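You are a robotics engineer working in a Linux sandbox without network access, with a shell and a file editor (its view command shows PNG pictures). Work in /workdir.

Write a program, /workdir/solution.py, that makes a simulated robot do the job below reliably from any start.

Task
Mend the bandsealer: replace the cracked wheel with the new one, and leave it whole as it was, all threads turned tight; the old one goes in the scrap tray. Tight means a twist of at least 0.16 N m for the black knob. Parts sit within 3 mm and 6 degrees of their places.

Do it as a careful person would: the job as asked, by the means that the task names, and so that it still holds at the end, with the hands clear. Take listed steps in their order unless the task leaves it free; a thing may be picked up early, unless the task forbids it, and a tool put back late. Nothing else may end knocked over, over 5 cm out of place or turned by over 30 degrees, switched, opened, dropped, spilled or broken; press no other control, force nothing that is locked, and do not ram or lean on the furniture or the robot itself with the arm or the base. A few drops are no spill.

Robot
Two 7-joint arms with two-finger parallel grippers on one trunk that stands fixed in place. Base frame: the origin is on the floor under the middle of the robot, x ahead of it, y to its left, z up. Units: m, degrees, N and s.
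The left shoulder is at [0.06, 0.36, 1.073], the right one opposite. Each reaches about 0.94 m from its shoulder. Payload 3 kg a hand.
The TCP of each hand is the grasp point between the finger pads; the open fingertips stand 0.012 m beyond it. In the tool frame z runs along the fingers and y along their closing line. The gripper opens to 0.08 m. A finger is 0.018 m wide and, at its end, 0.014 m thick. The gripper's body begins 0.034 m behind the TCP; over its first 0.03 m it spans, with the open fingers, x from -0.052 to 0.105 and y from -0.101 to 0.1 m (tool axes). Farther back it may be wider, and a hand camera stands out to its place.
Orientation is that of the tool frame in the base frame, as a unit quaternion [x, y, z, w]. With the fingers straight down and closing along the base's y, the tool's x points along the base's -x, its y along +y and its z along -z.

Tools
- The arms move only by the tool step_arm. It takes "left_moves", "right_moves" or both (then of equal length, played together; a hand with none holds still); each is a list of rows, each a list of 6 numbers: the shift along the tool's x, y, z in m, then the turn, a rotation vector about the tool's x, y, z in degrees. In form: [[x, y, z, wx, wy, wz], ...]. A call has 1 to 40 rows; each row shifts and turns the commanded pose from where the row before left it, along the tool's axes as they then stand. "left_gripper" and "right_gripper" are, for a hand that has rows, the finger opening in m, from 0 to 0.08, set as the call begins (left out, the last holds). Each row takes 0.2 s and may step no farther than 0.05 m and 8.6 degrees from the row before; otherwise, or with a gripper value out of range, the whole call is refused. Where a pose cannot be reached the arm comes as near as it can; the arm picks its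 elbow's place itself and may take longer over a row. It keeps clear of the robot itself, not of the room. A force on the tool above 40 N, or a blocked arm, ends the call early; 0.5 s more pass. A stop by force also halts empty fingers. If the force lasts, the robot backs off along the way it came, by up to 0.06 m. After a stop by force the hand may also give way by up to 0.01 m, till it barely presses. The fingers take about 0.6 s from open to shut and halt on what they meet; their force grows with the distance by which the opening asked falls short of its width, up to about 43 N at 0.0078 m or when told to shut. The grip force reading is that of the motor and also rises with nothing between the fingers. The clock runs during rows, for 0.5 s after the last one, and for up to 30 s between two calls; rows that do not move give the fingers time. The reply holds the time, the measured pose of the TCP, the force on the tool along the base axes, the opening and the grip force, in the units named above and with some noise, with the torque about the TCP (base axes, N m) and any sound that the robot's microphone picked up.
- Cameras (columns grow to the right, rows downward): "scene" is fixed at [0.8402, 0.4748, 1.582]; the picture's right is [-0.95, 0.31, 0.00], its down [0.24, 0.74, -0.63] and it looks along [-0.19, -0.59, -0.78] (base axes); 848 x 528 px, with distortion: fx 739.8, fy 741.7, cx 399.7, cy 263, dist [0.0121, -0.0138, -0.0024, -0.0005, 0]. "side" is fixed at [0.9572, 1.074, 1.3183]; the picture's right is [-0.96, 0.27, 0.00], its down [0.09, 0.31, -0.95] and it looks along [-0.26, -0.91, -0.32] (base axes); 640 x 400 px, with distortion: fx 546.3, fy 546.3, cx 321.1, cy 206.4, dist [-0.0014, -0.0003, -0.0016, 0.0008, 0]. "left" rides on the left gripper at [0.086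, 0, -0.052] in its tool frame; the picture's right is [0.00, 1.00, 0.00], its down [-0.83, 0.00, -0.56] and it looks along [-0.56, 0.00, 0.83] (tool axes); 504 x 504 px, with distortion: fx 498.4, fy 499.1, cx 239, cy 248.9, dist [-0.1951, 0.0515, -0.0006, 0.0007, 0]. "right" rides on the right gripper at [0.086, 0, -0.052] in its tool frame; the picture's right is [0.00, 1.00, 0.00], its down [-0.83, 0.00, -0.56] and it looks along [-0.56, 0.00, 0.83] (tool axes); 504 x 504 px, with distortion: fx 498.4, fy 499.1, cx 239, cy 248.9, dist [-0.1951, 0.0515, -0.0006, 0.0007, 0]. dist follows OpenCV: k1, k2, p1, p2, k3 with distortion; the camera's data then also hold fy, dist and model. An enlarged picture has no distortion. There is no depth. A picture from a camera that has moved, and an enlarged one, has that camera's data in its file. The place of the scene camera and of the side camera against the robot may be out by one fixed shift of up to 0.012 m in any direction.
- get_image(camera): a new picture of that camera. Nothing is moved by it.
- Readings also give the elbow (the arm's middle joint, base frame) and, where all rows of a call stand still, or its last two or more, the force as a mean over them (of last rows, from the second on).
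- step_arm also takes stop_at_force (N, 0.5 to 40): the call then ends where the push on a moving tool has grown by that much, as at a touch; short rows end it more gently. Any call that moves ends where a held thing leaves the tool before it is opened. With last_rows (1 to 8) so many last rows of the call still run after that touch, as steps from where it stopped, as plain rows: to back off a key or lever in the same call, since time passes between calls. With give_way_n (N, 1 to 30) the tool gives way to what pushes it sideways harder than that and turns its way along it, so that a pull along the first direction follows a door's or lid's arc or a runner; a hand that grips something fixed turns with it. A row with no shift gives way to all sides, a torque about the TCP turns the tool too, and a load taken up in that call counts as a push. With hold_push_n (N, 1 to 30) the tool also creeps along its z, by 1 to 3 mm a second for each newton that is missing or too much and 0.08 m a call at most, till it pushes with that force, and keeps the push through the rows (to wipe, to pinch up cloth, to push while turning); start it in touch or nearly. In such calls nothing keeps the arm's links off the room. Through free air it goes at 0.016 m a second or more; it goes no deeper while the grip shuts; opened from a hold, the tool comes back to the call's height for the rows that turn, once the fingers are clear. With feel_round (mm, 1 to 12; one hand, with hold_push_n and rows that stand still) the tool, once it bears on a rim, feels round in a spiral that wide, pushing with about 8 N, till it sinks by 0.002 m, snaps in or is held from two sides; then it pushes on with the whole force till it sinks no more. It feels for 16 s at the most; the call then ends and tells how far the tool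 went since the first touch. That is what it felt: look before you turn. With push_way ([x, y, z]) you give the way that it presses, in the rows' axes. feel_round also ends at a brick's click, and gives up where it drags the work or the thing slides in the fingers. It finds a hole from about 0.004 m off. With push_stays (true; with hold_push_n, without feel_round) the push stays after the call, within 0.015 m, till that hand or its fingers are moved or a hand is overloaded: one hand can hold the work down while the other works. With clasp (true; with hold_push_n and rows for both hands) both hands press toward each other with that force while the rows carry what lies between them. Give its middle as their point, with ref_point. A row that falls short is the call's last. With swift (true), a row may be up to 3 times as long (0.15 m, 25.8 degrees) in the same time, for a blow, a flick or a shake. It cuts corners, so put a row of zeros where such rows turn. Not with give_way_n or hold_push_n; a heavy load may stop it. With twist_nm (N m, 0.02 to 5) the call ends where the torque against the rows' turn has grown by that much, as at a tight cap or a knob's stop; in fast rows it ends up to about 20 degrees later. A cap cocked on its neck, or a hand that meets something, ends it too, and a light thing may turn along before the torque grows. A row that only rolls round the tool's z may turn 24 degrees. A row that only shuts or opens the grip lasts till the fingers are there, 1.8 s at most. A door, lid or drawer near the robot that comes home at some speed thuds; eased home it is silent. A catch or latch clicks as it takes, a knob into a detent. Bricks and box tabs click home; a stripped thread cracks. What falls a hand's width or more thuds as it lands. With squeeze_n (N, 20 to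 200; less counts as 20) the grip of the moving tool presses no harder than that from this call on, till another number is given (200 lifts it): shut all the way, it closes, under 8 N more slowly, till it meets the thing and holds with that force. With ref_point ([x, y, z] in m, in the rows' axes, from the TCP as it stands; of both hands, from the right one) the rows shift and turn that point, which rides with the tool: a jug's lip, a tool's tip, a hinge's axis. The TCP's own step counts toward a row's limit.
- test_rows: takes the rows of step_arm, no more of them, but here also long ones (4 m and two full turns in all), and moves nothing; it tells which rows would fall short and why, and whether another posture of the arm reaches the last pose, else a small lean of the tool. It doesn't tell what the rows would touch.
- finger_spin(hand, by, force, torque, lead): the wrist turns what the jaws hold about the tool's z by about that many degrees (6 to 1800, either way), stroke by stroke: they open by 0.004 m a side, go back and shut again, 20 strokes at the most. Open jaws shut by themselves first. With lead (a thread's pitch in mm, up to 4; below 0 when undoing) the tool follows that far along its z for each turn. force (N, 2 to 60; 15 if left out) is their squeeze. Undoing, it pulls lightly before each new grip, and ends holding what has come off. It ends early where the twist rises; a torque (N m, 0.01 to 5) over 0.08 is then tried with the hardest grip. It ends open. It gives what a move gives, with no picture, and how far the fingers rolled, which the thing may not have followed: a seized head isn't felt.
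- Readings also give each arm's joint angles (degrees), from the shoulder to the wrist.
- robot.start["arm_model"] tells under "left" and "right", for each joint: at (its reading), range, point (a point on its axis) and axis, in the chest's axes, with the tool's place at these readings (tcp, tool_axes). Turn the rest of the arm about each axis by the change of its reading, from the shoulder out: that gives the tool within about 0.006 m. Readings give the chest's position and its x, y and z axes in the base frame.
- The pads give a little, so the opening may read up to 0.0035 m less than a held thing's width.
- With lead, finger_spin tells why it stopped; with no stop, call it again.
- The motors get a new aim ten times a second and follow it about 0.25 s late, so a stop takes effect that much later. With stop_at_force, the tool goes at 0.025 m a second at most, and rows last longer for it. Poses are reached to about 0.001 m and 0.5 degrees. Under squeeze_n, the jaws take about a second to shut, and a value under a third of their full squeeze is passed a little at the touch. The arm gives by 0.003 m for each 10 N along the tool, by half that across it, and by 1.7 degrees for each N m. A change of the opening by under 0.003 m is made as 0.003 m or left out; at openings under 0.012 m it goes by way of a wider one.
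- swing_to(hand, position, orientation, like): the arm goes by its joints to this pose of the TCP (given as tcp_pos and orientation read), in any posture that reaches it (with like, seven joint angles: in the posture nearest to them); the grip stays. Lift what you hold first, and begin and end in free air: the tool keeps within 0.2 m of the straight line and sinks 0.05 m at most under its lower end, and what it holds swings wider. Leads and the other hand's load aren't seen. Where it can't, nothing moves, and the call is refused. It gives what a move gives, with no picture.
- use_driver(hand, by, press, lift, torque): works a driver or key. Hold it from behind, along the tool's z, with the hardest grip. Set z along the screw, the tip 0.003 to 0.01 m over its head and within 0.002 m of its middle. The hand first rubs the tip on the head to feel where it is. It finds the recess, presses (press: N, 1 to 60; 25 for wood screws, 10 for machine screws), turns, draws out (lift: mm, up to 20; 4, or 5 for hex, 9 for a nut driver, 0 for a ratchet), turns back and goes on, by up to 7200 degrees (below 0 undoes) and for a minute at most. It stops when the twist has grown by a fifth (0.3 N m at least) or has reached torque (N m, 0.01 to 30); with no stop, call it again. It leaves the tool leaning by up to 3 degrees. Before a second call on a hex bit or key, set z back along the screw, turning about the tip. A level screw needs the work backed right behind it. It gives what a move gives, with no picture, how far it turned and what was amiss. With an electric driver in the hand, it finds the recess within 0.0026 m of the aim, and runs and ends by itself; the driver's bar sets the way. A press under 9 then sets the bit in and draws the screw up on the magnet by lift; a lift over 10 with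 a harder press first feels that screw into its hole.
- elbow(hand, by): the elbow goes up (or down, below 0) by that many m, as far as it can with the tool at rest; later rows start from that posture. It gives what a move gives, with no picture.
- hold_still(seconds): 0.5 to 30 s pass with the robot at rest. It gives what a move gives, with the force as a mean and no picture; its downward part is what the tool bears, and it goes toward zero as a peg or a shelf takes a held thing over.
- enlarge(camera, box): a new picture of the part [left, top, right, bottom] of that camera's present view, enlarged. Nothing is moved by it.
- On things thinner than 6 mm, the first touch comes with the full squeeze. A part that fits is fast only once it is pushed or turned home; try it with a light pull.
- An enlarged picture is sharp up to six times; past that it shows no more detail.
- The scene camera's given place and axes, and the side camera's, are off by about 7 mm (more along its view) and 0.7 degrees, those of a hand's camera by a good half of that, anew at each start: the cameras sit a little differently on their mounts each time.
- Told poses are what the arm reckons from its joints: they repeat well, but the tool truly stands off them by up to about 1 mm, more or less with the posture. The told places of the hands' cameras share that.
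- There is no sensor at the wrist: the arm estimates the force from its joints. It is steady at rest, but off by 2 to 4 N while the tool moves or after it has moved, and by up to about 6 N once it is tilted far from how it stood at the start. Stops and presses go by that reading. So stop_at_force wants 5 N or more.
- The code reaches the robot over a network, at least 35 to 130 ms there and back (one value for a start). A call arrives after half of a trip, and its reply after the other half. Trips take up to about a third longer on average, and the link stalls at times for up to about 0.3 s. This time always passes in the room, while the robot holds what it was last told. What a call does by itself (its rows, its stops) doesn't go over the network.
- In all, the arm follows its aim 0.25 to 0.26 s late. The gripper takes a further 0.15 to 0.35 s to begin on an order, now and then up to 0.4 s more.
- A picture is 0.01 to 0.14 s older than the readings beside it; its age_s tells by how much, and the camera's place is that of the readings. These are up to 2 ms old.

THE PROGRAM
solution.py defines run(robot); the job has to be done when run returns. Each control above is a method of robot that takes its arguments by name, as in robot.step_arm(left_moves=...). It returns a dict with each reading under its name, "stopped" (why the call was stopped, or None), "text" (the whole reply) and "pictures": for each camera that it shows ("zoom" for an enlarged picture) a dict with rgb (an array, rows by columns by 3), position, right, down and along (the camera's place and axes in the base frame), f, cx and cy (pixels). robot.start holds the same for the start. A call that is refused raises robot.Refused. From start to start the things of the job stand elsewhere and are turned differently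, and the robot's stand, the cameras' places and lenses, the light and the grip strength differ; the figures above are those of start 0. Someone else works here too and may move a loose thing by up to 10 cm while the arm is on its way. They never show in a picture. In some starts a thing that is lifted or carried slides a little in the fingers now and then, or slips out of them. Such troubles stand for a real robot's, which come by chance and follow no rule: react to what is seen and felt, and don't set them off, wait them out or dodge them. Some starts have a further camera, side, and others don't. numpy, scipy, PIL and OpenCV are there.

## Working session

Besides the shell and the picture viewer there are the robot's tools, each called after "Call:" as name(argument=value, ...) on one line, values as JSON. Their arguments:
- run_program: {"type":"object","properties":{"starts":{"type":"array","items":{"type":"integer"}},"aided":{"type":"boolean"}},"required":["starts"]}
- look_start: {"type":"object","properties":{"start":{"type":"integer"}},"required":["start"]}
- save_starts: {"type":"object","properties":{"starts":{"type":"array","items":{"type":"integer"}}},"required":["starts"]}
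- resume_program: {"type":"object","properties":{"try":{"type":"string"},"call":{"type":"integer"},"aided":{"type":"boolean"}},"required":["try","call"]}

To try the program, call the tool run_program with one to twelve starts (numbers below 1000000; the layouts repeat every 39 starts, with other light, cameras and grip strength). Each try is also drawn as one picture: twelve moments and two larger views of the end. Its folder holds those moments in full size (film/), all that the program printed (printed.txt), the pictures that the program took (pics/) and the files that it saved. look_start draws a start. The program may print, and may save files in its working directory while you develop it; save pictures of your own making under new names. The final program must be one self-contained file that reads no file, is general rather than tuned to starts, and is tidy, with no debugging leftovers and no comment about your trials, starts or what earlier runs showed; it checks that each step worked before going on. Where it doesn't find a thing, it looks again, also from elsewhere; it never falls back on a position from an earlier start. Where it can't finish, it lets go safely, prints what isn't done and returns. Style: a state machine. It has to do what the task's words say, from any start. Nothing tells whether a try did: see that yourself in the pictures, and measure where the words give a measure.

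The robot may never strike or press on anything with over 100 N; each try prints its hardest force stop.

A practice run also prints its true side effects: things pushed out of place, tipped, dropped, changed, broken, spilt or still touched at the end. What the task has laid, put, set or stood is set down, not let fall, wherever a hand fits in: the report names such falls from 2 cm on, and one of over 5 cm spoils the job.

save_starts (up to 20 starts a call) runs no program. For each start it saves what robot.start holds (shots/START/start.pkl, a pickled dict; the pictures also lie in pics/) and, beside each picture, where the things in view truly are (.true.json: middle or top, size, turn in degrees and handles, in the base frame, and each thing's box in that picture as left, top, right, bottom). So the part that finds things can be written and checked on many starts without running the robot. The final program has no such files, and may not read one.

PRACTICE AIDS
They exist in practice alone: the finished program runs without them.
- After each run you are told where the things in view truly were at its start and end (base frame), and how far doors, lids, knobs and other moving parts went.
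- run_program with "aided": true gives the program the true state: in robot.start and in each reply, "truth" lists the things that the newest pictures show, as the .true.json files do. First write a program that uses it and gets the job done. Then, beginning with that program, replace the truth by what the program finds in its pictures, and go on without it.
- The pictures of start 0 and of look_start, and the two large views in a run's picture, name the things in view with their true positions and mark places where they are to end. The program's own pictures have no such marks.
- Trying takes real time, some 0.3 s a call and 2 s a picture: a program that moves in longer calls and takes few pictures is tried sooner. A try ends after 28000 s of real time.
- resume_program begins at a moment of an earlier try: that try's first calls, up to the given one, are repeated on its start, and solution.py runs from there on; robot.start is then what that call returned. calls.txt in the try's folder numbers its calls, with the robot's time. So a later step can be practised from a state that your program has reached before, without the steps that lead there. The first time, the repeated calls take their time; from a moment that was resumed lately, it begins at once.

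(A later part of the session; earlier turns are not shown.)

```bash
cd /workdir && sed -n 421,860p solution.py
```

```text
    top, foot = -KNOB_CHAMFER, KNOB_CHAMFER - KNOB_H
    arcs = drum(KNOB_R, 0, -KNOB_H, view.shade, eye, count=96, chamfer=KNOB_CHAMFER)
    edges = flanks(lobed(circle(KNOB_R, 0, 96)), top, foot, view.shade, eye)
    if not side_on(eye):
        arcs.append(arc(KNOB_R, top, view.shade, eye, True, 0, sign=-1, count=96))
        edges.append(rim(BORE_R, 0, view.shade))
    return edges + [(lobed(points), towards, image) for points, towards, image in arcs]


def sealer_outline(view, eye):
    """The tyre of the wheel on the shaft, and the tops of the drive wheel and the pulleys."""
    discs = [(DRIVE_WHEEL, rim(DRIVE_WHEEL_R, 0, view.light, sign=-1))]
    discs += [(middle, rim(PULLEY_R, 0, view.colourless, sign=-1, count=24)) for middle in PULLEYS]
    return tyre_outline(view, eye) + [(points + middle, towards, image) for middle, (points, towards, image) in discs]


def finger_outline(view, eye):
    """The edges of the dark finger pads, in the frame of the camera on its nominal mount."""
    half, top, tip, thick, edges = 0.0086, -0.00613, 0.00948, 0.0094, []
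    for side in (-1, 1):
        near, far, outer = (side * (view.opening / 2 + y) for y in (0.0025, thick - 0.002, thick))
        edges += [line([half, outer, top + 0.002], [half, outer, tip - 0.003], [0, side, 0], view.light),
                  line([half, near, top], [half, far, top], [-1, 0, 0], view.light),
                  line([half - 0.0005, near, tip], [half - 0.0005, far, tip], [1, 0, 1], view.light)]
    return [(apply(inverse(CAMERA_MOUNT), points), towards @ CAMERA_MOUNT[:3, :3], image)
            for points, towards, image in edges]


def projected(view, frame, outline):
    """For each edge of an outline: its points, their pixels, the normals there, and its image."""
    local = inverse(view.camera) @ frame
    for points, towards, image in outline(view, inverse(local)[:3, 3]):
        if len(points) >= 3:
            uv = view.pixels(apply(local, points))
            tangent = np.gradient(uv, axis=0)
            normal = tangent[:, ::-1] * [1, -1] / (np.linalg.norm(tangent, axis=1, keepdims=True) + 1e-9)
            normal *= np.sign(((view.pixels(apply(local, points + 1e-4 * towards)) - uv) * normal).sum(1))[:, None]
            yield points, uv, normal, image


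def sweep(view, frame, outline, radius):
    """Slide an outline of about this radius over the picture, nearer and farther too.

    Gives the best contrast across its edges, and the pose where that is found.
    """
    local = apply(inverse(view.camera), frame[:3, 3])
    scale, middle = view.focal[0] / max(local[2], 0.05), view.pixels(local)
    step = max(0.001 * scale, 1.5)
    across = np.arange(-7, 8) * step
    zooms = 1 + np.arange(-3, 4) * min(0.7 * step / (radius * scale), 0.012 / max(local[2], 0.05))
    trials = np.stack(np.meshgrid(across, across, zooms), -1).reshape(-1, 1, 3)
    total, count = 0, 0
    for _, uv, normal, image in projected(view, frame, outline):
        centres = middle + trials[..., :2] + (uv - middle) * trials[..., 2:]
        outer, inner = (view.sample(image, centres + side * 0.8 * step * normal, np.nan) for side in (1, -1))
        total, count = total + np.nansum(np.clip((outer - inner) / 0.15, -1, 1), 1), count + len(uv)
    *shift, zoom = trials[np.argmax(total), 0]
    sight = view.sights(np.add(middle, shift))
    moved = unit(sight) * np.linalg.norm(local) / zoom - local
    return np.max(total) / count, pose(view.camera[:3, :3] @ moved) @ frame


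def find_edges(view, frame, outline, reach, masked):
    """Search across each edge of an outline; gives model points, pixels found, edge normals and the count tried."""
    steps = np.arange(-reach, reach + 0.01, 0.25)
    found, tried, total = [], 0, 0
    for points, uv, normal, image in projected(view, frame, outline):
        across = uv[:, None] + steps[:, None] * normal[:, None]
        profile = map_coordinates(image, [across[..., 1], across[..., 0]], order=1, mode="nearest")
        slope = gaussian_filter1d(profile, 3 + reach / 4, axis=1, order=1, mode="nearest") / 0.25
        peak = (slope * (1 - 0.5 * (steps / reach) ** 2)).argmax(1)
        inner, row = np.clip(peak, 1, len(steps) - 2), np.arange(len(uv))
        before, at, after = slope[row, inner - 1], slope[row, inner], slope[row, inner + 1]
        offset = steps[inner] + np.clip((before - after) / np.minimum(before - 2 * at + after, -1e-9), -4, 4) / 8
        seen = (uv > 3).all(1) & (uv < view.size - 4).all(1)
        if masked:
            seen[seen] = view.clear[uv[seen, 1].astype(int), uv[seen, 0].astype(int)]
        good = seen & (peak == inner) & (at > 0.008)
        tried, total = tried + seen.sum(), total + len(seen)
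        found.append((points[good], (uv + offset[:, None] * normal)[good], normal[good]))
    return (*(np.concatenate(column) for column in zip(*found)), max(tried, 0.45 * total))


def fit_outline(view, guess, outline, slack, reaches=(0.0012, 0.0007, 0.0005), masked=True):
    """Refine a pose by its outline. slack: how far each of the six coordinates is free to stray.

    Gives the pose and the share of the visible outline that was found where the pose puts it.
    """
    x, slack, to_camera = np.zeros(6), np.asarray(slack, float), inverse(view.camera)
    scale = view.focal[0] / max(apart(view.camera, guess)[0], 0.11)
    for reach in np.clip(scale * np.array(reaches), 2.5, 16):
        points, pixels, normals, tried = find_edges(view, nudge(guess, x * slack), outline, reach, masked)
        if len(points) < 20:
            return guess, 0.0

        def misses(x):
            return ((view.pixels(apply(to_camera @ nudge(guess, x * slack), points)) - pixels) * normals).sum(1)

        def residuals(x):
            return np.append(np.arcsinh(misses(x) / (0.15 * reach)), x)

        x = least_squares(residuals, x, loss="soft_l1", f_scale=1.0, max_nfev=15).x
    return nudge(guess, x * slack), float((abs(misses(x)) < 1.0).sum() / tried)


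def measure_mount(view):
    """The hand camera's true place on the tool, from where it sees the fingers, and a rating of that."""
    points, towards, _ = zip(*finger_outline(view, None))
    points, towards = np.concatenate(points), np.concatenate(towards)
    across, deep = np.arange(-0.010, 0.0101, 0.001), np.arange(-0.02, 0.0201, 0.001)
    shifts = np.stack(np.meshgrid(across, across, deep), -1).reshape(-1, 1, 3)
    shade = cv2.GaussianBlur(view.shade, (0, 0), 1.5)
    outer, inner = (view.sample(shade, view.pixels(points + shifts + step * towards), np.nan)
                    for step in (0.001, -0.001))
    guess = view.camera @ pose(shifts[np.nansum(np.clip(outer - inner, -0.5, 0.5), 1).argmax(), 0])
    slack, reaches = [0.003] * 3 + [0.01, 0.01, 0.3], (0.002, 0.001, 0.0005, 0.0005)
    seen, share = fit_outline(view, guess, finger_outline, slack, reaches, masked=False)
    return CAMERA_MOUNT @ inverse(seen) @ view.camera, share


@dataclass(eq=False)
class Part:
    """A loose part, alike on both faces: what it looks like, how it is gripped, and where it was last seen."""
    name: str
    colour: str
    face_outline: Callable  # its outline for an eye above its middle
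    radius: float
    height: float
    symmetry: int  # it looks the same when turned by this angle
    keyed: bool  # whether it matters how it is turned
    depth: float  # the TCP grips it this far under its top
    pose: np.ndarray = None  # None while its place is not known
    last: np.ndarray = None  # where to look for it first
    set_down: bool = True  # False from when it is picked up until it is put down again

    @property
    def foot(self):
        """Points spread over its underside."""
        return np.vstack([circle(self.radius * share, -self.height, 24) for share in (0.2, 0.6, 1)])

    @property
    def rims(self):
        return np.vstack([circle(self.radius - 0.0005, z, 24) for z in (0, -self.height)])

    @property
    def flip(self):
        return pose(-self.height * UP, turn("x", 180))

    def middle(self, place):
        return apply(place, -self.height / 2 * UP)

    def toppled(self, place):
        """Poses with the same middle, in all the ways in which it may lie."""
        return [pose(self.middle(place), rotation) @ pose(self.height / 2 * UP) for rotation in TOPPLES]

    def flat(self, place):
        """The pose into which it settles from a tipped one."""
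        return yawed(yaw_of(place), np.append(self.middle(place)[:2], self.underside(place) + self.height))

    def tipped(self, tools, tip):
        """Tool poses that set it down on its rim, tipped by an angle, in place of flat."""
        rise = self.radius * abs(np.sin(np.radians(tip))) + (self.height - self.depth) * (np.cos(np.radians(tip)) - 1)
        return raised(tools @ pose(np.zeros(3), turn("y", tip)), rise)

    def stayed(self, before, after):
        change = inverse(before) @ after
        distance, angle = apart(np.eye(4), change)
        return distance < 0.004 and (angle if self.keyed else tilt_of(change)) < 8

    def note(self, place):
        self.pose = place if tilt_of(place) > LEVEL else levelled(place)

    def lose(self, near):
        self.pose, self.last = None, near[:3, 3]

    def outline(self, view, eye):
        if eye[2] > -self.height / 2:
            return self.face_outline(view, eye)
        return [(apply(self.flip, points), towards @ self.flip[:3, :3], image)
                for points, towards, image in self.face_outline(view, apply(self.flip, eye))]

    def underside(self, place):
        """The height of its lowest point."""
        return apply(place, self.rims)[:, 2].min()

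    def likeness(self, view, place):
        """How well its colour fills its silhouette at a pose, and ends there: 1 at best."""
        inside = np.zeros(view.clear.shape, np.uint8)
        cv2.fillConvexPoly(inside, cv2.convexHull(np.rint(view.project(apply(place, self.rims))).astype(np.int32)), 1)
        width = 0.25 * self.radius * view.focal[0] / apart(view.camera, place)[0]
        disc = cv2.getStructuringElement(cv2.MORPH_ELLIPSE, (2 * round(width) + 1,) * 2)
        bands = ((inside > cv2.erode(inside, disc)) & view.clear, (cv2.dilate(inside, disc) > inside) & view.clear)
        tint = -view.shade if self.colour == "dark" else view.colours[self.colour]
        filled, spilt = (tint[band].mean() if band.any() else np.nan for band in bands)
        return np.nan_to_num(np.clip((filled - spilt) / 0.7, 0, 1))

    def measure(self, view, guess, others=(), tilt=0.3):
        """Its pose near a guess or near any of some other poses, and a rating of that: 1 at best.

        It is taken to be turned like the guess unless the view shows the middle of its face.
        """
        def likeliest(starts, count):
            swept = [sweep(view, start, self.outline, self.radius) for start in starts]
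            return [place for _, place in sorted(swept, key=lambda item: -item[0])[:count]]

        def fit(start):
            place, share = fit_outline(view, start, self.outline, [0.003] * 3 + [tilt, tilt, self.symmetry / 6])
            return place, share * self.likeness(view, place)

        tilt = 5.0 if len(others) or tilt_of(guess) > LEVEL else tilt
        places = likeliest([guess, *others], 2 + len(others) // 10) if len(others) else [guess]
        turns = [yawed(self.symmetry * quarter / 4) for quarter in range(4)]
        fits = [fit(guess)] + [fit(start) for place in places for start in likeliest([place @ t for t in turns], 2)]
        found, rating = fit(max(fits, key=lambda item: item[1] * (1.1 if item is fits[0] else 1))[0])
        if found[:3, 2] @ guess[:3, 2] < 0:
            found = found @ self.flip
        turned = yaw_of(inverse(guess) @ found)
        face_seen = view.shows(found[:3, 3], 0.03) and not side_on(apply(inverse(found), view.camera[:3, 3]))
        return found @ yawed(wrap(turned, self.symmetry) * face_seen - turned), rating


# ------------------------------------------------------------------------------------------ hands

class Setback(Exception):
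    """A step did not work out; the job recovers and tries again."""


class Hand:
    """One arm with its gripper and camera. Both hands share one dict of the latest readings."""

    def __init__(self, robot, name, readings):
        self.robot, self.name, self.readings = robot, name, readings
        model = readings["arm_model"][name]
        self.shoulder = np.add(readings["chest position"], model["point"][0])
        self.roll_sense, self.roll_middle = np.sign(model["axis"][6][2]), np.mean(model["range"][6])
        self.mount, self.mount_rating = CAMERA_MOUNT, 0.0  # the camera's best known place on the tool
        self.part, self.held = None, None  # what it holds, and that part's pose in the tool frame
        self.misses = []  # poses that it failed to reach

    @property
    def tool(self):
        rotation = Rotation.from_quat(self.readings[self.name + "_orientation"]).as_matrix()
        return pose(self.readings[self.name + "_tcp_pos"], rotation)

    @property
    def opening(self):
        return self.readings[self.name + "_opening"]

    @property
    def calibrated(self):
        return self.mount_rating > 0

    @property
    def skin(self):
        """Points on the hand and on what it holds, in the tool frame."""
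        skin = hand_skin(self.opening)
        return np.vstack([skin, apply(self.held, [*self.part.foot, *self.part.rims])]) if self.part else skin

    def call(self, control, **arguments):
        reply = getattr(self.robot, control)(**arguments)
        self.readings.update(reply)
        return reply

    def azimuth(self, tools):
        offset = tools[..., :2, 3] - self.shoulder[:2]
        return np.degrees(np.arctan2(offset[..., 1], offset[..., 0]))

    def roll(self, tools):
        """About how far the last joint would stand from the middle of its range."""
        return wrap(yaw_of(tools) - self.azimuth(tools) - self.roll_sense * self.roll_middle)

    def turn_between(self, start, goal):
        """The change of yaw from a pose like the present one to a goal, the way that the wrist can."""
        short = wrap(yaw_of(goal) - yaw_of(start))
        rolled = self.roll_sense * (self.readings[self.name + "_joint angles"][6] - self.roll_middle)
        wanted = self.roll(goal) - rolled + wrap(self.azimuth(goal) - self.azimuth(start))
        return np.where(abs(short) < 5, short, wanted + wrap(short - wanted))

    def wrist(self, tools):
        along = tools[..., :3, 2]
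        flange = tools[..., :3, 3] - WRIST_BACK * along
        outward = flange - self.shoulder
        return flange - WRIST_ASIDE * unit(outward - along * (outward * along).sum(-1, keepdims=True))

    def stretch(self, tools):
        return np.linalg.norm(self.wrist(tools) - self.shoulder, axis=-1)

    def strain(self, tools):
        """The cost of poses for the arm: 0 well within its reach, infinite beyond it."""
        stretch, roll = self.stretch(tools), abs(self.roll(tools))
        cost = (np.maximum(abs(stretch - 0.47) - 0.18, 0) / 0.04) ** 2 + (roll / 125) ** 6
        for miss in self.misses:
            near = np.linalg.norm(tools[..., :3, 3] - miss[:3, 3], axis=-1) < 0.1
            cost += 10 * (near & (np.linalg.norm(tools[..., :3, :3] - miss[:3, :3], axis=(-2, -1)) < 0.5))
        return np.where((stretch > 0.235) & (stretch < 0.714) & (roll < 155), cost, np.inf)

    def path(self, start, goal, step):
        """Poses along the straight way from start to goal, drawn in where that would be out of reach."""
        yaw, change = yaw_of(start), float(self.turn_between(start, goal))
        leans = Rotation.from_matrix([turn("z", -yaw) @ start[:3, :3], turn("z", -yaw - change) @ goal[:3, :3]])
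        angle = abs(change) + np.degrees((leans[0].inv() * leans[1]).magnitude())
        shares = np.linspace(0, 1, 2 + int(max(apart(start, goal)[0] / step, angle / 8)))
        poses = np.array([pose((1 - s) * start[:3, 3] + s * goal[:3, 3], turn("z", yaw + s * change) @ lean)
                          for s, lean in zip(shares, Slerp([0, 1], leans)(shares).as_matrix())])
        stretch = self.stretch(poses)
        excess = np.maximum(stretch - max(stretch[0], stretch[-1], 0.7), 0)
        poses[:, :3, 3] += excess[:, None] * unit(self.shoulder - self.wrist(poses))
        return poses

    def step(self, rows, **options):
        """Play some rows. Tells whether they ran to their end."""
        stopped = self.call("step_arm", **{self.name + "_moves": rows}, **options)["stopped"]
        self.check_grip()
        return not stopped

    def move(self, goal, step=0.03, guard=None):
        """Go straight to a pose; with guard (N), stop at a touch. Tells whether the way was free."""
        poses = self.path(self.tool, goal, step)
        steps = inverse(poses[:-1]) @ poses[1:]
        turns = Rotation.from_matrix(steps[:, :3, :3]).as_rotvec(degrees=True)
        rows = np.hstack([steps[:, :3, 3], turns]).tolist() + [STILL]
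        options, count = ({"stop_at_force": guard}, 40) if guard else ({}, 9)
        for first in range(0, len(rows), count):
            if first and not guard:
                self.raise_elbow()
            if not self.step(rows[first:first + count], **options):
                return False
        return True

    def raise_elbow(self):
        """Long turns swing the elbow aside, where it could meet a wall; bring it back up."""
        heading = unit((self.wrist(self.tool) - self.shoulder) * [1, 1, 0])
        if abs(np.cross(heading, self.readings[self.name + "_elbow"] - self.shoulder)[2]) > 0.1:
            self.call("elbow", hand=self.name, by=0.1)

    def go(self, goal, step=0.03, guard=None):
        """A move that has to arrive."""
        if self.move(goal, step, guard) and apart(self.tool, goal)[0] > 0.002:
            self.move(goal, 0.005, TOUCH)
        distance, angle = apart(self.tool, goal)
        if distance > 0.004 or angle > 3:
            self.misses.append(goal)
            raise Setback(f"the {self.name} hand stopped {distance * 1000:.0f} mm short")

    def settle(self, goal, within):
        """Take up the sideways error that the joints' friction leaves of a move."""
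        for _ in range(4):
            level = raised(goal, self.tool[2, 3] - goal[2, 3])
            distance, angle = apart(self.tool, level)
            if distance < within and angle < 0.7:
                break
            self.move(level, 0.003, TOUCH)

    def grip(self, opening):
        self.call("step_arm", **{self.name + "_moves": [STILL], self.name + "_gripper": opening}, squeeze_n=SQUEEZE)

    def open(self, opening):
        if abs(self.opening - opening) > 0.003:
            self.grip(opening)

    def check_grip(self):
        if self.part and self.opening < 2 * self.part.radius - 0.008:
            part, self.part = self.part, None
            part.lose(self.tool)
            raise Setback(f"the {part.name} slipped out of the fingers")

    def view(self):
        """A picture of the hand's camera. Until the camera's place is sure, the picture serves to measure that, too."""
        picture, tool = self.call("get_image", camera=self.name)["pictures"][self.name], self.tool
        if self.mount_rating < 0.85 and not self.part:
            mount, rating = measure_mount(View(picture, tool @ CAMERA_MOUNT, tool, self.opening))
            if rating > max(self.mount_rating, 0.5):
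                self.mount, self.mount_rating = mount, rating
        return View(picture, tool @ self.mount, tool, self.opening)


# -------------------------------------------------------------------------------------- clearance

def box_skin(box, spacing):
    """Points spread over the faces of a box (x from, x to, y from, y to, z from, z to)."""
    low, high = np.reshape(box, (3, 2)).T
    axes = [np.linspace(a, b, 2 + int((b - a) / spacing)) for a, b in zip(low, high)]
    points = np.stack(np.meshgrid(*axes), -1).reshape(-1, 3)
    return points[((points == low) | (points == high)).any(1)]


def beside_deck(x, y):
    """How far places in the sealer's frame lie outside its deck."""
    return np.maximum.reduce([DECK_BOX[0] - x, x - DECK_BOX[1], DECK_BOX[2] - y, y - DECK_BOX[3]])


def hand_skin(width, play=0.0):
    """Points on the hand, and in the room that its fingers need to open from a width by some play."""
    finger = np.array([[x, width / 2 + y, z] for x in (-0.01, 0, 0.01) for z in np.linspace(-0.034, 0.012, 8)
                       for y in np.linspace(0, play / 2 + np.interp(z, *FINGER_TAPER), 5)])
    return np.vstack([finger, finger * [1, -1, 1], *(box_skin(box, 0.013) for box in HAND_BOXES)])


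class Room:
    """Heights of all that stands on the bench, on a grid in the sealer's frame."""
    CELL, HALF, LEVELS = 0.002, 0.55, 190

    def __init__(self):
        self.points = np.zeros((0, 3))  # what stereo has shown, in the base frame
        self.margin = 2  # the cells by which those things are taken to be wider
        self.grid = Plan((0, 0), self.HALF, self.CELL).at(0.0)
        self.to_sealer = self.heights = self.distance = None

    def cells(self, points):
        """Grid indices (level, row, column) of points in the sealer's frame."""
        index = np.rint((points - [-self.HALF, -self.HALF, BENCH_Z]) / self.CELL).astype(int)
        return tuple(np.moveaxis(np.clip(index, 0, [len(self.grid) - 1] * 2 + [self.LEVELS - 1]), -1, 0)[::-1])

    def add(self, points, loose):
        self.points = np.vstack([self.points, points])
        for middle in loose:
            self.points = self.points[np.linalg.norm(self.points - middle, axis=1) > 0.045]

    def forget(self, view, point):
        """Drop the points round a place, as far as a view shows it, so that it can be mapped anew."""
        near = np.linalg.norm(self.points - point, axis=1) < 0.15
        self.points = self.points[~(near & view.shows(self.points, 0.15))]

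    def strange_things(self):
        """Heights of what stereo has shown beside the sealer, taller than any loose part."""
        x, y, z = (points := apply(self.to_sealer, self.points)).T
        points = points[(beside_deck(x, y) > 0.025) & (z > BENCH_Z + 0.048) & (np.maximum(abs(x), abs(y)) < self.HALF)]
        heights = np.full(self.grid.shape[:2], BENCH_Z, np.float32)
        np.maximum.at(heights, self.cells(points)[1:], points[:, 2] + 0.006)
        heights = cv2.morphologyEx(heights, cv2.MORPH_CLOSE, np.ones((21, 21)))
        return cv2.dilate(heights, cv2.getStructuringElement(cv2.MORPH_ELLIPSE, (2 * self.margin + 1,) * 2))

    def update(self, sealer, tray, parts):
        """Work out the distance to the nearest thing. Height over a thing counts threefold."""
        self.to_sealer = inverse(sealer)
        heights, x, y = self.strange_things(), self.grid[..., 0], self.grid[..., 1]
        solids = [((x >= x0) & (x <= x1) & (y >= y0) & (y <= y1), top) for x0, x1, y0, y1, top in SEALER_BOXES]
        posts = list(SEALER_POSTS)
        for part in parts:
            middle, rims = (apply(self.to_sealer, p) for p in (part.middle(part.pose), apply(part.pose, part.rims)))
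```

```bash
cd /workdir && sed -n 861,1230p solution.py
```

```text
            radius = np.linalg.norm((rims - middle)[:, :2], axis=1).max()
            posts.append((np.append(middle[:2], rims[:, 2].max()), radius))
        solids += [(np.hypot(x - top[0], y - top[1]) <= radius, top[2]) for top, radius in posts]
        if tray is not None:
            outside = (abs(apply(inverse(tray) @ sealer, self.grid)[..., :2]) - TRAY_HALF).max(2)
            solids.append(((outside < 0.002) & (outside > -TRAY_WALL - 0.001), BENCH_Z + TRAY_H))
        for mask, top in solids:
            heights[mask] = np.maximum(heights[mask], top)
        if np.array_equal(heights, self.heights):
            return
        self.heights, self.distance, below = heights, np.zeros((self.LEVELS, *heights.shape), np.uint8), 0
        for level in range(1, self.LEVELS):
            free = (heights < BENCH_Z + level * self.CELL).astype(np.uint8)
            below = np.minimum(cv2.distanceTransform(free, cv2.DIST_L2, 5), below + 3)
            self.distance[level] = np.minimum(below * self.CELL * 1000, 255)

    def gap(self, points):
        return self.distance[self.cells(apply(self.to_sealer, points))] / 1000

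    def hidden(self, cameras, point, radius):
        """The share of a ring round a point that each camera cannot see."""
        ends = point + circle(radius, 0.006, 6)
        sights = np.linspace(cameras[..., None, :3, 3], ends, 50)
        return (self.gap(sights).min(0) == 0).mean(-1)

    def clearance(self, hand, tools, skin):
        """For a list of tool poses, the least gap of the skin's points, the wrist and the forearm."""
        points = skin @ tools[:, :3, :3].transpose(0, 2, 1) + tools[:, None, :3, 3]
        wrist, along = hand.wrist(tools), tools[:, :3, 2]
        inward = unit(hand.shoulder - wrist)
        arm = [tools[:, :3, 3] - back * along for back in (0.15, 0.21)] + [wrist + up * inward for up in (0.06, 0.12)]
        arm += [wrist + left * unit(np.cross(along, inward)) for left in WRIST_BULGE]
        balls = [self.gap(np.array(arm) - ARM_R * np.sin(dip) * UP) - ARM_R * np.cos(dip)
                 for dip in np.radians([0, 30, 60, 90])]
        return np.minimum(self.gap(points).min(1), np.min(balls, (0, 1)))

    def cost(self, hand, tools, skin):
        """The cost of tool poses at which a part is taken or left, with the way in and out."""
        shape, tools = tools.shape[:-2], tools.reshape(-1, 4, 4)
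        lifted = tools.copy()
        lifted[:, 2, 3] = np.maximum(tools[:, 2, 3], 0.05 - self.to_sealer[2, 3])
        cost = np.max([hand.strain(poses) for poses in (tools, backed(tools), lifted)], 0)
        cost = np.where(abs(tools[:, 2, 1]) < 0.15, cost + (lean_of(tools) / 30) ** 2, np.inf)
        gap = np.where(np.isfinite(cost), 0.02, 0)
        for back in (0, 0.015, 0.035, HOVER):
            free = gap > 0
            gap[free] = np.minimum(gap[free], self.clearance(hand, backed(tools[free], back), skin))
        return np.where(gap > 0, cost + ((0.02 - gap) / 0.008) ** 2 + 10 * (gap < 0.003), np.inf).reshape(shape)


# ---------------------------------------------------------------------------- looking and handling

@dataclass
class Berth:
    """Where a part may be taken or left: at one of some places, turned by any multiple of step."""
    places: list
    step: int = 10
    play: float = LEAVE_PLAY
    lean: float = None  # given for the shaft, where only the fitter works and leans by this at most

    @property
    def tips(self):
        return TIPS if self.lean is None else TIPS[:1]


class Worker:
    """Knows where things are, and can look for, take and put down the loose parts."""

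    def __init__(self, robot):
        readings = dict(robot.start)
        self.robot, self.room = robot, Room()
        self.hands = [Hand(robot, name, readings) for name in ("left", "right")]
        self.hand = self.fitter = self.hands[0]  # the hand in use, and the one that works at the shaft
        self.sealer = self.tray = None
        self.knob = Part("knob", "dark", knob_outline, KNOB_R, KNOB_H, 45, False, 0.003)
        self.old = Part("cracked wheel", "brown", wheel_outline, WHEEL_R, WHEEL_H, 90, False, 0.002)
        self.new = Part("new wheel", "red", wheel_outline, WHEEL_R, WHEEL_H, 90, True, 0.002)

    @property
    def bench(self):
        return USUAL_BENCH if self.sealer is None else self.sealer[2, 3] + BENCH_Z

    def on_shaft(self, place):
        return sideways(place, self.sealer) < 0.006 and tilt_of(place) < 15

    def over_shaft(self, height):
        """The tool upright on the shaft's axis, with its camera on the side away from the drive wheel."""
        return self.sealer @ tool_pose(height * UP, 90)

    def handiest(self, point):
        return min(self.hands, key=lambda hand: abs(np.linalg.norm(point[:2] - hand.shoulder[:2]) - 0.52))

    def placed_parts(self):
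        """The parts that are not in the hand and whose places are known."""
        parts = (self.knob, self.old, self.new)
        return [part for part in parts if part is not self.hand.part and part.pose is not None]

    def map_room(self, without=None):
        self.room.update(self.sealer, self.tray, [part for part in self.placed_parts() if part is not without])

    # Getting about.

    def use(self, hand):
        """Work with this hand from now on; the other one waits at its own side."""
        if hand is not self.hand:
            self.park()
            self.hand = hand

    def park(self):
        self.travel(tool_pose(self.hand.shoulder + [0.3, 0.1 * np.sign(self.hand.shoulder[1]), 0.08], 0))

    def travel(self, goal):
        """Go to a pose in free air, rising on the way as far as the things in between require."""
        for corner in [goal] if self.sealer is None else self.way_to(goal):
            distance, angle = apart(self.hand.tool, corner)
            if distance > 0.002 or angle > 1:
                self.hand.go(corner)

    def way_to(self, goal):
        hand, start = self.hand, self.hand.tool
        self.map_room()
        lowest = max(min(start[2, 3], goal[2, 3]), self.bench + CRUISE * (sideways(start, goal) > 0.03))
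        for height in np.arange(lowest, max(lowest, self.bench + HIGH) + 0.06, 0.01):
            first, last = (raised(end, max(height - end[2, 3], 0)) for end in (start, goal))
            if self.room.clearance(hand, raised(hand.path(first, last, 0.01), -0.008), hand.skin).min() > 0.012:
                return first, last, goal
        raise Setback("there is no clear way")

    # Looking.

    def overlook(self, point, attempt=0, height=HIGH):
        """A picture of a place from above, past any held part; further attempts look from other sides."""
        hand = self.hand
        tools = np.array([tool_pose([0, 0, 0], yaw, lean) for yaw in YAWS for lean in range(-20, 31, 10)])
        cameras = tools @ hand.mount
        sights = cameras[:, :3, :3] @ [0, -0.2 if hand.part else 0, 1]
        length = (self.bench + height + cameras[:, 2, 3] - point[2]) / -sights[:, 2]
        tools[:, :3, 3] = point - length[:, None] * sights - cameras[:, :3, 3]
        side = np.degrees(np.arctan2(*(point[:2] - FRONT)[::-1])) + (0, 50, -50)[attempt % 3]
        cost = hand.strain(tools) + (wrap(yaw_of(tools) - side) / 40) ** 2 + (lean_of(cameras) / 45) ** 4
        cost += (np.linalg.norm(tools[:, :2, 3] - FRONT, axis=1) / 0.3) ** 4
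        if self.sealer is not None:
            self.map_room()
            cost += 30 * self.room.hidden(tools @ hand.mount, point, 0.035)
            cost[self.room.clearance(hand, tools, hand.skin) < 0.05] = np.inf
        if np.isfinite(cost.min()):
            if not hand.part:
                hand.open(0.05)
            self.travel(tools[cost.argmin()])
        return hand.view()

    def scan(self, view, loose=()):
        """Map what a view shows, with two more pictures from close by. Loose parts at these points are left out."""
        views, inward = [view], self.hand.shoulder - view.tool[:3, 3]
        for axis in unit(view.tool[:3, :2].T * [1, 1, 0]):
            self.hand.move(pose(np.copysign(0.04, axis @ inward) * axis) @ view.tool)
            views.append(self.hand.view())
        self.room.add(stereo_points(views), loose)

    def leads(self, last, spot):
        """Places worth a look: the last known one, what the fixed cameras suggest, the whole bench."""
        if last is not None:
            yield np.append(last[:2], self.bench)
        middle = FRONT + [0.2, 0] if self.sealer is None else self.sealer[:2, 3]
        cameras = [name for name in ("scene", "side") if name in self.robot.start["pictures"]]
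        views = [View(self.robot.get_image(camera=name)["pictures"][name]) for name in cameras]
        spots = [item for view in views for item in spot(view, Plan(middle, 0.6, 0.003))]
        for _, place in sorted(spots, key=lambda item: -item[0])[:4]:
            yield place[:3, 3]
        for x, y in ((0, 0), (0, 0.25), (0, -0.25), (0.22, 0.12), (0.22, -0.12), (-0.22, 0.12), (-0.22, -0.12)):
            yield np.append(middle + [x, y], self.bench)

    def find_sealer(self):
        for attempt, point in enumerate(self.leads(None, spot_sealer)):
            self.use(self.handiest(point))
            view = self.overlook(point, attempt)
            if any(self.measure_sealer(view, guess) for _, guess in spot_sealer(view, Plan(point, 0.3))):
                return
        raise Setback("the sealer is not to be seen")

    def measure_sealer(self, view, guess):
        """Tells whether a view shows the sealer near a guess, and notes its pose if so."""
        found, share = fit_outline(view, guess, sealer_outline, [0.01] * 3 + [0.3, 0.3, 5],
                                   (0.008, 0.005, 0.003, 0.001, 0.0005, 0.0005))
        if share < 0.55 or not self.hand.calibrated:
            return False
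        self.sealer = levelled(found)
        self.old.pose, self.knob.pose = self.sealer, raised(self.sealer, KNOB_H)
        return True

    def find_tray(self):
        spot = partial(spot_tray, bench=self.bench, least=0.2)
        for attempt, point in enumerate(self.leads(None if self.tray is None else self.tray[:3, 3], spot)):
            view = self.overlook(point, attempt)
            seen = spot_tray(view, Plan(point, 0.3), self.bench)
            if seen:
                self.tray = seen[0][1]
                return view
        raise Setback("the scrap tray is not to be seen")

    def supported(self, part, place, margin):
        """Whether there is anything for a part to rest on at a pose: the bench, the tray or the sealer."""
        x, y, _ = apply(inverse(self.sealer), part.middle(place))
        height = part.underside(place) - self.sealer[2, 3]
        by_tray = self.tray is not None and apart(self.tray, place)[0] < 0.1
        on_sealer = beside_deck(x, y) < margin / 2 and DECK_Z - margin < height < STUD_TOP + margin
        return on_sealer or beside_deck(x, y) > 0 and -margin < height - BENCH_Z < margin + TRAY_H * by_tray

    def spots(self, part, view, plan):
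        """Candidates (score, pose) for a part: lone patches of its colour and size, on the bench or the sealer."""
        found = []
        for floor in self.sealer[2, 3] + np.array([BENCH_Z, DECK_Z, 0.004]):
            patch = view.read(view.colours[part.colour], plan.at(floor + part.height / 2))
            score = plan.ring_mean(patch, 0, part.radius) - plan.ring_mean(patch, 1.4 * part.radius, 1.9 * part.radius)
            found += [(value, pose(point)) for value, point in plan.peaks(score, floor + part.height, 0.3, 8)]
        return sorted((item for item in found if self.supported(part, item[1], 0.02)), key=lambda item: -item[0])

    def identify(self, part, view, guesses):
        """Fits (pose, rating) of a part, standing or toppled, near any of some guesses; the best first."""
        def sound(fits):
            return [(found, rating) for found, rating in fits if self.supported(part, found, 0.015)]

        fits = sound(part.measure(view, guess) for guess in guesses[:6])
        if all(rating < GOOD for _, rating in fits):
            fits += sound(part.measure(view, guess, part.toppled(guess)) for guess in guesses[:3])
        return sorted(fits, key=lambda fit: -fit[1])

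    def detect(self, part, view, plan):
        return self.identify(part, view, [place for _, place in self.spots(part, view, plan)])

    def find(self, part):
        """Where a part is. If that is not known, search from high up and then look closer."""
        if part.pose is not None:
            return part.pose
        for attempt, point in enumerate(self.leads(part.last, partial(self.spots, part))):
            view, tried = self.overlook(point, attempt), []
            candidates = [place for place, rating in self.detect(part, view, Plan(point, 0.3)) if rating > FAINT]
            if candidates:
                self.scan(view, [part.middle(place) for place in candidates])
                self.map_room()
            for place in candidates:
                if all(apart(place, other)[0] > 0.03 for other in tried) and len(tried) < 3:
                    tried.append(place)
                    if self.room.hidden(view.camera, place[:3, 3], 0.01) < 0.6 and self.confirm(part, place):
                        return part.pose
        raise Setback(f"the {part.name} is not to be seen")

    def confirm(self, part, place):
        """Tells whether a closer look, too, shows a part at a pose. A faint fit will do if it agrees closely."""
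        view = self.overlook(part.middle(place), height=LOW)
        for found, rating in self.identify(part, view, [place])[:1]:
            distance = np.linalg.norm(part.middle(found) - part.middle(place))
            if distance < 0.025 and rating > (FAINT if distance < 0.008 else FAIR):
                part.note(found)
                self.scan(view, [part.middle(found)])
        return part.pose is not None

    def refine(self, part, view=None):
        """Measure a part from close by. Tells whether it is about where it was thought to be."""
        def credit(fit):
            return fit[1] * (2 if part.stayed(expected, fit[0]) else apart(expected, fit[0])[0] < 0.04)

        view, expected = view or self.hand.view(), part.pose
        best = part.measure(view, expected)
        if credit(best) < GOOD:
            best = max([best, *self.detect(part, view, Plan(expected[:2, 3], 0.05))], key=credit)
        if credit(best) < FAIR:
            part.lose(expected)
            return False
        part.note(best[0])
        return part.stayed(expected, part.pose)

    def review(self, place):
        """Look whether the loose things round a place are still where they were."""
        if self.tray is not None and sideways(self.tray, place) < 0.22:
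            self.find_tray()
        for part in self.placed_parts():
            if sideways(part.pose, place) < 0.2 and not self.on_shaft(part.pose):
                self.refine(part, self.overlook(part.middle(part.pose), height=LOW))
                self.find(part)

    # Choosing grips.

    def costs(self, hand, part, berth, tools):
        """What it costs a hand to serve a berth with each of these tool poses."""
        cost = self.room.cost(hand, tools, hand_skin(2 * part.radius, berth.play))
        if berth.lean is None:
            return cost
        turned = wrap(yaw_of(tools) - yaw_of(self.over_shaft(0)))
        allowed = (hand is self.fitter) & (abs(turned) < 50) & (lean_of(tools) < berth.lean)
        return np.where(allowed, cost + (turned / 45) ** 2, np.inf)

    def grip_costs(self, hand, part, berth, rows=PLAIN_ROWS, tips=(0,)):
        """The cost of each grip on a part at a berth."""
        tools = np.array([backed(place, part.depth) @ GRIPS[rows] for place in berth.places])
        costs = [self.costs(hand, part, berth, part.tipped(tools, tip)) + (tip / 15) ** 2 for tip in tips]
        costs = np.min(costs, (0, 1))
        return np.min([np.roll(costs, shift, 1) for shift in range(0, len(YAWS), berth.step // YAWS.step)], 0)

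    def rests(self, part):
        """Free places to leave a part for a while."""
        places = [self.sealer @ pose(foot + part.height * UP) for foot in RESTS]
        return [place for place in places if self.room.gap(apply(raised(place, 0.012), part.foot)).min() > 0.003]

    def plan(self, part, berth):
        """The hand and tool pose to take a part to a berth, and the resting place on the way if one is needed."""
        def taking(hand, place, rows=PLAIN_ROWS):
            here = Berth([place], 360, TAKE_PLAY, SHAFT_LEAN if self.on_shaft(place) else None)
            hovering = backed(backed(place, part.depth) @ GRIPS[rows]) @ hand.mount
            blind = 10 * self.room.hidden(hovering, part.middle(place), 0.8 * part.radius)
            return self.grip_costs(hand, part, here, rows) + GRIP_COSTS[rows] + blind + (hand is not self.hand)

        self.map_room(without=part)
        there = {hand: self.grip_costs(hand, part, berth) for hand in self.hands}
        options = [(taking(hand, part.pose) + there[hand], PLAIN_ROWS, hand, part.pose, None) for hand in self.hands]
        if min(option[0].min() for option in options) > 12:
            onwards = [(Berth([place], 90), min((taking(hand, place) + there[hand]).min() for hand in self.hands))
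                       for place in self.rests(part)]
            tips = TIPS if tilt_of(part.pose) > LEVEL else TIPS[:1]
            for hand, place in product(self.hands, [part.pose, part.pose @ part.flip][:1 + (tilt_of(part.pose) > 60)]):
                here = taking(hand, place, ALL_ROWS)
                rows = here.min(1).argsort()[:12]
                for rest, onward in onwards:
                    if np.isfinite(here.min() + onward):
                        costs = here[rows] + self.grip_costs(hand, part, rest, rows, tips) + 2 * onward + 3
                        options.append((costs, rows, hand, place, rest))
        costs, rows, hand, part.pose, rest = min(options, key=lambda option: option[0].min())
        if not np.isfinite(costs.min()):
            self.seek_access(part)
            raise Setback(f"the {part.name} cannot be reached")
        return hand, backed(part.pose, part.depth) @ GRIPS[rows].reshape(-1, 4, 4)[costs.argmin()], rest

    def seek_access(self, part):
        """For a part on which there is no grip: draw it clear if it lies on its rim, and map its place more tightly."""
        place, middle = part.pose, part.middle(part.pose)
        part.lose(place)
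        if tilt_of(place) > 75:
            self.draw_clear(part, middle, np.degrees(np.arctan2(place[1, 2], place[0, 2])))
        view = self.overlook(middle)
        self.room.forget(view, middle)
        self.room.margin = max(self.room.margin - 1, 0)
        self.scan(view, [middle])

    # Handling.

    def approach(self, hand, part, tool):
        """Bring the open fingers round a part. Tells whether it stayed in its place meanwhile."""
        offset = pose(tool[:3, 3] - part.pose[:3, 3], tool[:3, :3])
        self.use(hand)
        if not hand.calibrated:
            self.overlook(part.pose[:3, 3])
        hand.open(2 * part.radius + TAKE_PLAY)
        self.travel(backed(tool))
        if not self.refine(part):
            return False
        place, tool = part.pose, pose(part.pose[:3, 3]) @ offset
        hand.go(backed(tool, 0.035))
        hand.go(tool, 0.005, TOUCH)
        hand.settle(tool, 0.001)
        if self.refine(part):
            return True
        self.map_room(without=part)
        if self.room.hidden(tool @ hand.mount, part.middle(place), 0.8 * part.radius) > 0:
            part.pose = place
            return True
        hand.go(backed(tool))
        return False

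    def lift(self, part):
        """Close the fingers on a part, and draw it up off the shaft and away from what stands close by."""
```

```bash
cd /workdir && sed -n 1231,1600p solution.py
```

```text
        hand = self.hand
        hand.grip(0.0)
        if not -0.004 < hand.opening - 2 * part.radius < 0.0008:
            part.lose(part.pose)
            raise Setback(f"the fingers did not close on the {part.name} alone")
        hand.part, hand.held, part.set_down = part, inverse(hand.tool) @ part.pose, False
        stud = self.sealer[2, 3] + STUD_TOP - part.underside(part.pose)
        if not hand.move(raised(hand.tool, 0.012 + max(stud, 0) * self.on_shaft(part.pose)), 0.005, PULL):
            self.put(part.pose)
            raise Setback(f"the {part.name} is stuck")
        self.map_room()
        tools = np.array([pose(shift) @ hand.tool for shift in [(0, 0, 0), *circle(0.012, 0, 12)]])
        gaps = np.minimum(self.room.clearance(hand, tools, hand.skin), 0.012) * np.isfinite(hand.strain(tools))
        if gaps.argmax():
            hand.go(tools[gaps.argmax()], 0.004, TOUCH)

    def draw_clear(self, part, middle, axis):
        """Take a part that lies on its rim by its faces, and set it a little off what it has rolled against."""
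        tools = np.array([backed(tool_pose(middle + height * part.radius * UP, axis + side, lean), PAD_MIDDLE)
                          for height in (0.5, 0.8) for side in (90, -90) for lean in range(-50, 51, 5)])
        shifts = np.vstack([circle(distance, 0, 16) for distance in (0.02, 0.04)])
        floor = middle + shifts[:, None] + circle(0.8 * part.radius, -part.radius - 0.004, 8)
        shift = shifts[np.argmax(self.room.gap(middle + shifts) * (self.room.gap(floor).max(1) == 0))]
        skin = hand_skin(part.height, TAKE_PLAY)
        costs = {hand: self.room.cost(hand, tools, skin) + self.room.cost(hand, pose(shift) @ tools, skin)
                 for hand in self.hands}
        hand = min(costs, key=lambda hand: costs[hand].min())
        if np.isfinite(costs[hand].min()):
            tool = tools[costs[hand].argmin()]
            self.use(hand)
            hand.open(part.height + TAKE_PLAY)
            self.travel(backed(tool))
            hand.go(tool, 0.005, TOUCH)
            hand.grip(0.0)
            for corner in (0.004 * UP, shift + 0.004 * UP, shift):
                hand.move(pose(corner) @ tool, 0.004, TOUCH)
            hand.open(part.height + LEAVE_PLAY)
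            hand.go(backed(hand.tool), 0.015)

    def reach_for(self, part, berth):
        """Get the open fingers round a part, in a grip fit for a berth. Gives the resting place, if one is needed."""
        for _ in range(4):
            self.find(part)
            hand, tool, rest = self.plan(part, berth)
            if self.approach(hand, part, tool):
                return rest
        raise Setback(f"the {part.name} does not stay in one place")

    def take(self, part, berth):
        """End up holding a part in a grip fit for a berth, changing grip or hand at a resting place if need be."""
        if self.hand.part is part:
            return
        for _ in range(3):
            rest = self.reach_for(part, berth)
            self.lift(part)
            if rest is None:
                return
            self.put(self.carry(rest, 0.04))
        raise Setback(f"there is no good grip on the {part.name}")

    def gauge(self):
        """Measure how the part sits in the fingers, where it may slide or swing. Tells whether it is as thought."""
        hand, view = self.hand, self.hand.view()
        part, expected = hand.part, hand.tool @ hand.held
        found, rating = part.measure(view, expected, tilt=3.0)
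        if rating < GOOD:
            slid = [raised(expected, -slide) for slide in (0.006, 0.012)]
            swung = [hand.tool @ pose(np.zeros(3), turn("y", swing)) @ hand.held for swing in range(-75, 76, 10)]
            found, rating = part.measure(view, expected, slid + swung)
        if rating < FAINT:
            return True
        change = inverse(expected) @ found
        hand.held = hand.held @ (change if tilt_of(change) > 2.5 else levelled(change))
        return part.stayed(expected, found)

    def carry(self, berth, height):
        """Bring the held part to a height over a berth. Gives the pose at which it is to be left."""
        hand, part = self.hand, self.hand.part
        flat = np.array([place @ yawed(angle) for place in berth.places for angle in range(0, 360, berth.step)])
        self.map_room()
        for _ in range(3):
            tools = np.concatenate([part.tipped(flat @ inverse(hand.held), tip) for tip in berth.tips])
            cost = self.costs(hand, part, berth, tools) + np.repeat(berth.tips, len(flat)) ** 2 / 15 ** 2
            cost += (hand.turn_between(hand.tool, tools) / 200) ** 2
            cost += np.linalg.norm(tools[:, :3, 3] - hand.tool[:3, 3], axis=1) / 0.1
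            if not np.isfinite(cost.min()):
                break
            goal = tools[cost.argmin()] @ hand.held
            self.travel(raised(tools[cost.argmin()], height))
            if self.gauge():
                return goal
        raise Setback(f"the {part.name} cannot be put down as it is held")

    def put(self, goal):
        """Let the held part down to a pose, feeling for what is under it, and leave it there."""
        hand = self.hand
        tool = goal @ inverse(hand.held)
        if hand.tool[2, 3] > tool[2, 3] + 0.03:
            hand.go(raised(tool, 0.035))
            hand.move(raised(tool, 0.006), 0.005, TOUCH)
        if hand.tool[2, 3] > tool[2, 3] + 0.014:
            raise Setback(f"something is in the {hand.part.name}'s way")
        if hand.move(raised(tool, -0.015), 0.002, TOUCH):
            raise Setback(f"there is nothing under the {hand.part.name}")
        self.release()

    def slip_over(self, goal, mouth):
        """Lower the held part over the stud to a pose; the close fit begins at the height mouth above that."""
        hand = self.hand
        tool = goal @ inverse(hand.held)
        clear = self.sealer[2, 3] + STUD_TOP - goal[2, 3] + hand.part.height + 0.004
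        for height in sorted({clear, mouth + 0.004}, reverse=True):
            hand.go(raised(tool, height), 0.003, TOUCH)
            hand.settle(raised(tool, height), 0.0005)
        hand.move(raised(tool, -0.002), 0.002, TOUCH)
        if self.stands_above(goal, 0.003):
            down = (hand.tool[:3, :3].T @ -UP).tolist()
            hand.step([STILL] * 2, hold_push_n=12, feel_round=3, push_way=down)
            if self.stands_above(goal, max(0.003, mouth / 3)):
                raise Setback(f"the {hand.part.name} does not go down over the shaft")

    def stands_above(self, goal, height):
        """Whether the held part has stopped so high over a pose. If it seems so, it may have slid in the fingers."""
        def above():
            return (self.hand.tool @ self.hand.held)[2, 3] > goal[2, 3] + height

        if above():
            self.gauge()
        return above()

    def release(self):
        """Open the fingers, draw back and look where the part stands."""
        hand, part = self.hand, self.hand.part
        part.pose, part.set_down, hand.part = part.flat(hand.tool @ hand.held), True, None
        hand.open(2 * part.radius + LEAVE_PLAY)
        hand.go(backed(hand.tool), 0.015)
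        self.refine(part)


# ---------------------------------------------------------------------------------------- the job

class State(Enum):
    SURVEY = "look over the bench"
    UNSCREW = "unscrew the knob"
    PARK_KNOB = "put the knob aside"
    PULL_OLD = "pull the cracked wheel off"
    SCRAP_OLD = "put the cracked wheel in the scrap tray"
    FIT_NEW = "put the new wheel on the shaft"
    START_KNOB = "start the knob on its thread"
    TIGHTEN = "turn the knob tight"
    CHECK = "check the work"
    RECOVER = "draw back, look around and free the hand"
    GIVE_UP = "let go safely"
    END = "end"


STEPS = list(State)[:list(State).index(State.RECOVER)]


class Job(Worker):
    """Each state is the method of the same name, which gives the next state or raises a Setback."""

    def __init__(self, robot):
        super().__init__(robot)
        self.state = self.step = State.SURVEY  # step: the one of the STEPS that is being worked on
        self.visits = Counter()
        self.shaft = None  # the pose of a seated wheel, as the fitter's camera saw the cracked one
        self.seat = None  # the height of the tight knob, as it saw that

    def run(self):
        while self.state is not State.END:
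            if self.state in STEPS:
                self.step = self.state
                self.visits[self.step] += 1
                if self.visits[self.step] > TRIES:
                    self.state = State.GIVE_UP
            try:
                self.state = getattr(self, self.state.name.lower())()
            except (Setback, self.robot.Refused) as setback:
                print(f"Could not {self.state.value}: {setback}.")
                self.state = {State.RECOVER: self.step, State.GIVE_UP: State.END}.get(self.state, State.RECOVER)

    def survey(self):
        """Find all that the job needs before anything is taken apart."""
        for hand in self.hands:
            self.hand = hand
            self.park()
        self.find_sealer()
        self.fitter = self.handiest(self.sealer[:3, 3])
        self.use(self.fitter)
        self.scan(self.overlook(apply(self.sealer, [0, 0.12, DECK_Z])))
        self.travel(self.over_shaft(0.11))
        if not self.measure_sealer(self.hand.view(), self.sealer):
            raise Setback("the sealer could not be measured")
        self.find(self.new)
        self.scan(self.find_tray())
        return State.UNSCREW

    def unscrew(self):
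        if self.on_shaft(self.find(self.knob)):
            self.look_at_knob()
            self.seat = self.seat or self.knob.pose[2, 3]
            self.take_knob_off()
        return State.PARK_KNOB

    def park_knob(self):
        if not self.hand.part and self.on_shaft(self.find(self.knob)):
            return State.UNSCREW
        berth = Berth([self.sealer @ pose(KNOB_REST + KNOB_H * UP)])
        self.take(self.knob, berth)
        self.put(self.carry(berth, 0.04))
        if apart(self.find(self.knob), berth.places[0])[0] > 0.012:
            raise Setback("it does not stand where it was put")
        return State.PULL_OLD

    def pull_old(self):
        if self.shaft is None:
            self.reach_for(self.old, self.tray_berth())
            self.shaft = self.old.pose
            self.lift(self.old)
        return State.SCRAP_OLD

    def scrap_old(self):
        """A wheel that has fallen into the tray is taken up and set down, too, unless that proves impossible."""
        unsettled = not self.old.set_down and self.visits[self.step] < TRIES
        if self.hand.part or unsettled or not self.in_tray(self.find(self.old)):
            self.take(self.old, self.tray_berth())
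            self.put(self.carry_to_tray())
        if not self.in_tray(self.find(self.old)):
            raise Setback("it lies outside the tray")
        return State.FIT_NEW

    def fit_new(self):
        if not self.seated(self.find(self.new)):
            berth = Berth([self.shaft], 90, lean=SHAFT_LEAN)
            self.take(self.new, berth)
            self.slip_over(self.carry(berth, WHEEL_H + STUD_TOP + 0.012), WHEEL_H)
            self.release()
        if not self.seated(self.find(self.new)):
            raise Setback("it does not sit on its seat")
        return State.START_KNOB

    def start_knob(self):
        if self.hand.part or not self.on_shaft(self.find(self.knob)):
            berth = Berth([raised(self.shaft, KNOB_H + THREAD_LENGTH)], lean=4)
            self.take(self.knob, berth)
            self.slip_over(self.carry(berth, 0.02), STUD_TOP - THREAD_LENGTH)
            self.knob.pose, self.hand.part = levelled(self.hand.tool @ self.hand.held), None
            self.spin(360, torque=TIGHT)
        return State.TIGHTEN

    def tighten(self):
        if not self.on_shaft(self.find(self.knob)):
            return State.START_KNOB
        self.look_at_knob()
        for _ in range(7):
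            before = self.knob.pose[2, 3]
            self.reach_knob()
            tight = "torque asked" in self.spin(720, torque=TIGHT)
            self.look_at_knob()
            seated, stalled = self.knob.pose[2, 3] < self.seat + 0.0015, self.knob.pose[2, 3] > before - 0.0008
            if seated and tight:
                return State.CHECK
            if seated and stalled:
                break
            if tight or stalled:
                print("The knob has not taken its thread; it is started anew.")
                self.take_knob_off()
                return State.START_KNOB
        raise Setback("it does not come tight")

    def check(self):
        """The wheel and the knob were measured on the shaft; the scrap is looked at once more."""
        self.refine(self.old, self.find_tray())
        if not self.in_tray(self.find(self.old)):
            return State.SCRAP_OLD
        self.park()
        print("The new wheel is on, the knob is tight, and the cracked wheel lies in the scrap tray.")
        return State.END

    def recover(self):
        hand = self.hand
        if not hand.part:
            hand.open(min(hand.opening + 0.004, 0.08))
        if hand.tool[2, 3] < self.bench + LOW:
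            hand.move(raised(hand.tool, 0.04), 0.005, PULL)
        if hand.part:
            self.gauge()
        self.review(hand.tool)
        if hand.part:
            self.map_room()
            self.put(self.carry(Berth(self.rests(hand.part)), 0.04))
        return self.step

    def give_up(self):
        print("Not done: " + "; ".join(step.value for step in STEPS[STEPS.index(self.step):]) + ".")
        if self.hand.part:
            self.hand.move(raised(self.hand.tool, self.bench - self.hand.tool[2, 3]), 0.004, TOUCH)
            self.release()
        self.park()
        return State.END

    # The knob on its stud.

    def look_at_knob(self):
        """Measure the knob from just above it."""
        self.use(self.fitter)
        self.hand.open(2 * KNOB_R + TAKE_PLAY)
        self.travel(self.over_shaft(self.knob.pose[2, 3] - self.sealer[2, 3] + 0.035))
        self.refine(self.knob)
        if self.knob.pose is None or not self.on_shaft(self.knob.pose):
            raise Setback("the knob is not on its stud")

    def reach_knob(self):
        self.hand.go(pose(self.knob.pose[:3, 3] - self.knob.depth * UP, self.over_shaft(0)[:3, :3]), 0.005, TOUCH)

    def take_knob_off(self):
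        for _ in range(6):
            self.reach_knob()
            self.spin(-720)
            if self.hand.opening < 2 * KNOB_R + 0.003:
                self.lift(self.knob)
                return
            self.look_at_knob()
        raise Setback("the knob does not come off its thread")

    def spin(self, by, **options):
        """Turn the knob along its thread. Gives the reason why that ended early, if it did."""
        hand, before = self.hand, self.hand.tool
        reply = hand.call("finger_spin", hand=hand.name, by=by, force=25, lead=np.sign(by) * THREAD_PITCH, **options)
        self.knob.pose = pose(hand.tool[:3, 3] - before[:3, 3]) @ self.knob.pose
        return reply["stopped"] or ""

    # The wheels' places.

    def seated(self, place):
        return apart(place, self.shaft)[0] < 0.003

    def in_tray(self, place):
        x, y, z = apply(inverse(self.tray), self.old.middle(place))
        return (np.abs([x, y]) < TRAY_HALF - WHEEL_H / 2).all() and z < TRAY_H + 0.005

    def tray_berth(self):
        spots = ((0, 0), (0, 0.012), (0, -0.012), (0.008, 0), (-0.008, 0))
        return Berth([self.tray @ pose([x, y, TRAY_WALL + WHEEL_H]) for x, y in spots])

    def carry_to_tray(self):
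        """Bring the held wheel over the tray, following the tray if it has been moved."""
        for _ in range(4):
            goal, expected = self.carry(self.tray_berth(), 0.1), self.tray
            seen = spot_tray(self.hand.view(), Plan(expected[:2, 3], 0.2), self.bench)
            if not seen:
                self.find_tray()
                continue
            self.tray = seen[0][1]
            if apart(self.tray, expected)[0] < 0.008 and abs(wrap(yaw_of(inverse(expected) @ self.tray), 180)) < 10:
                return goal
        raise Setback("the tray does not stay in one place")


def run(robot):
    Job(robot).run()
```

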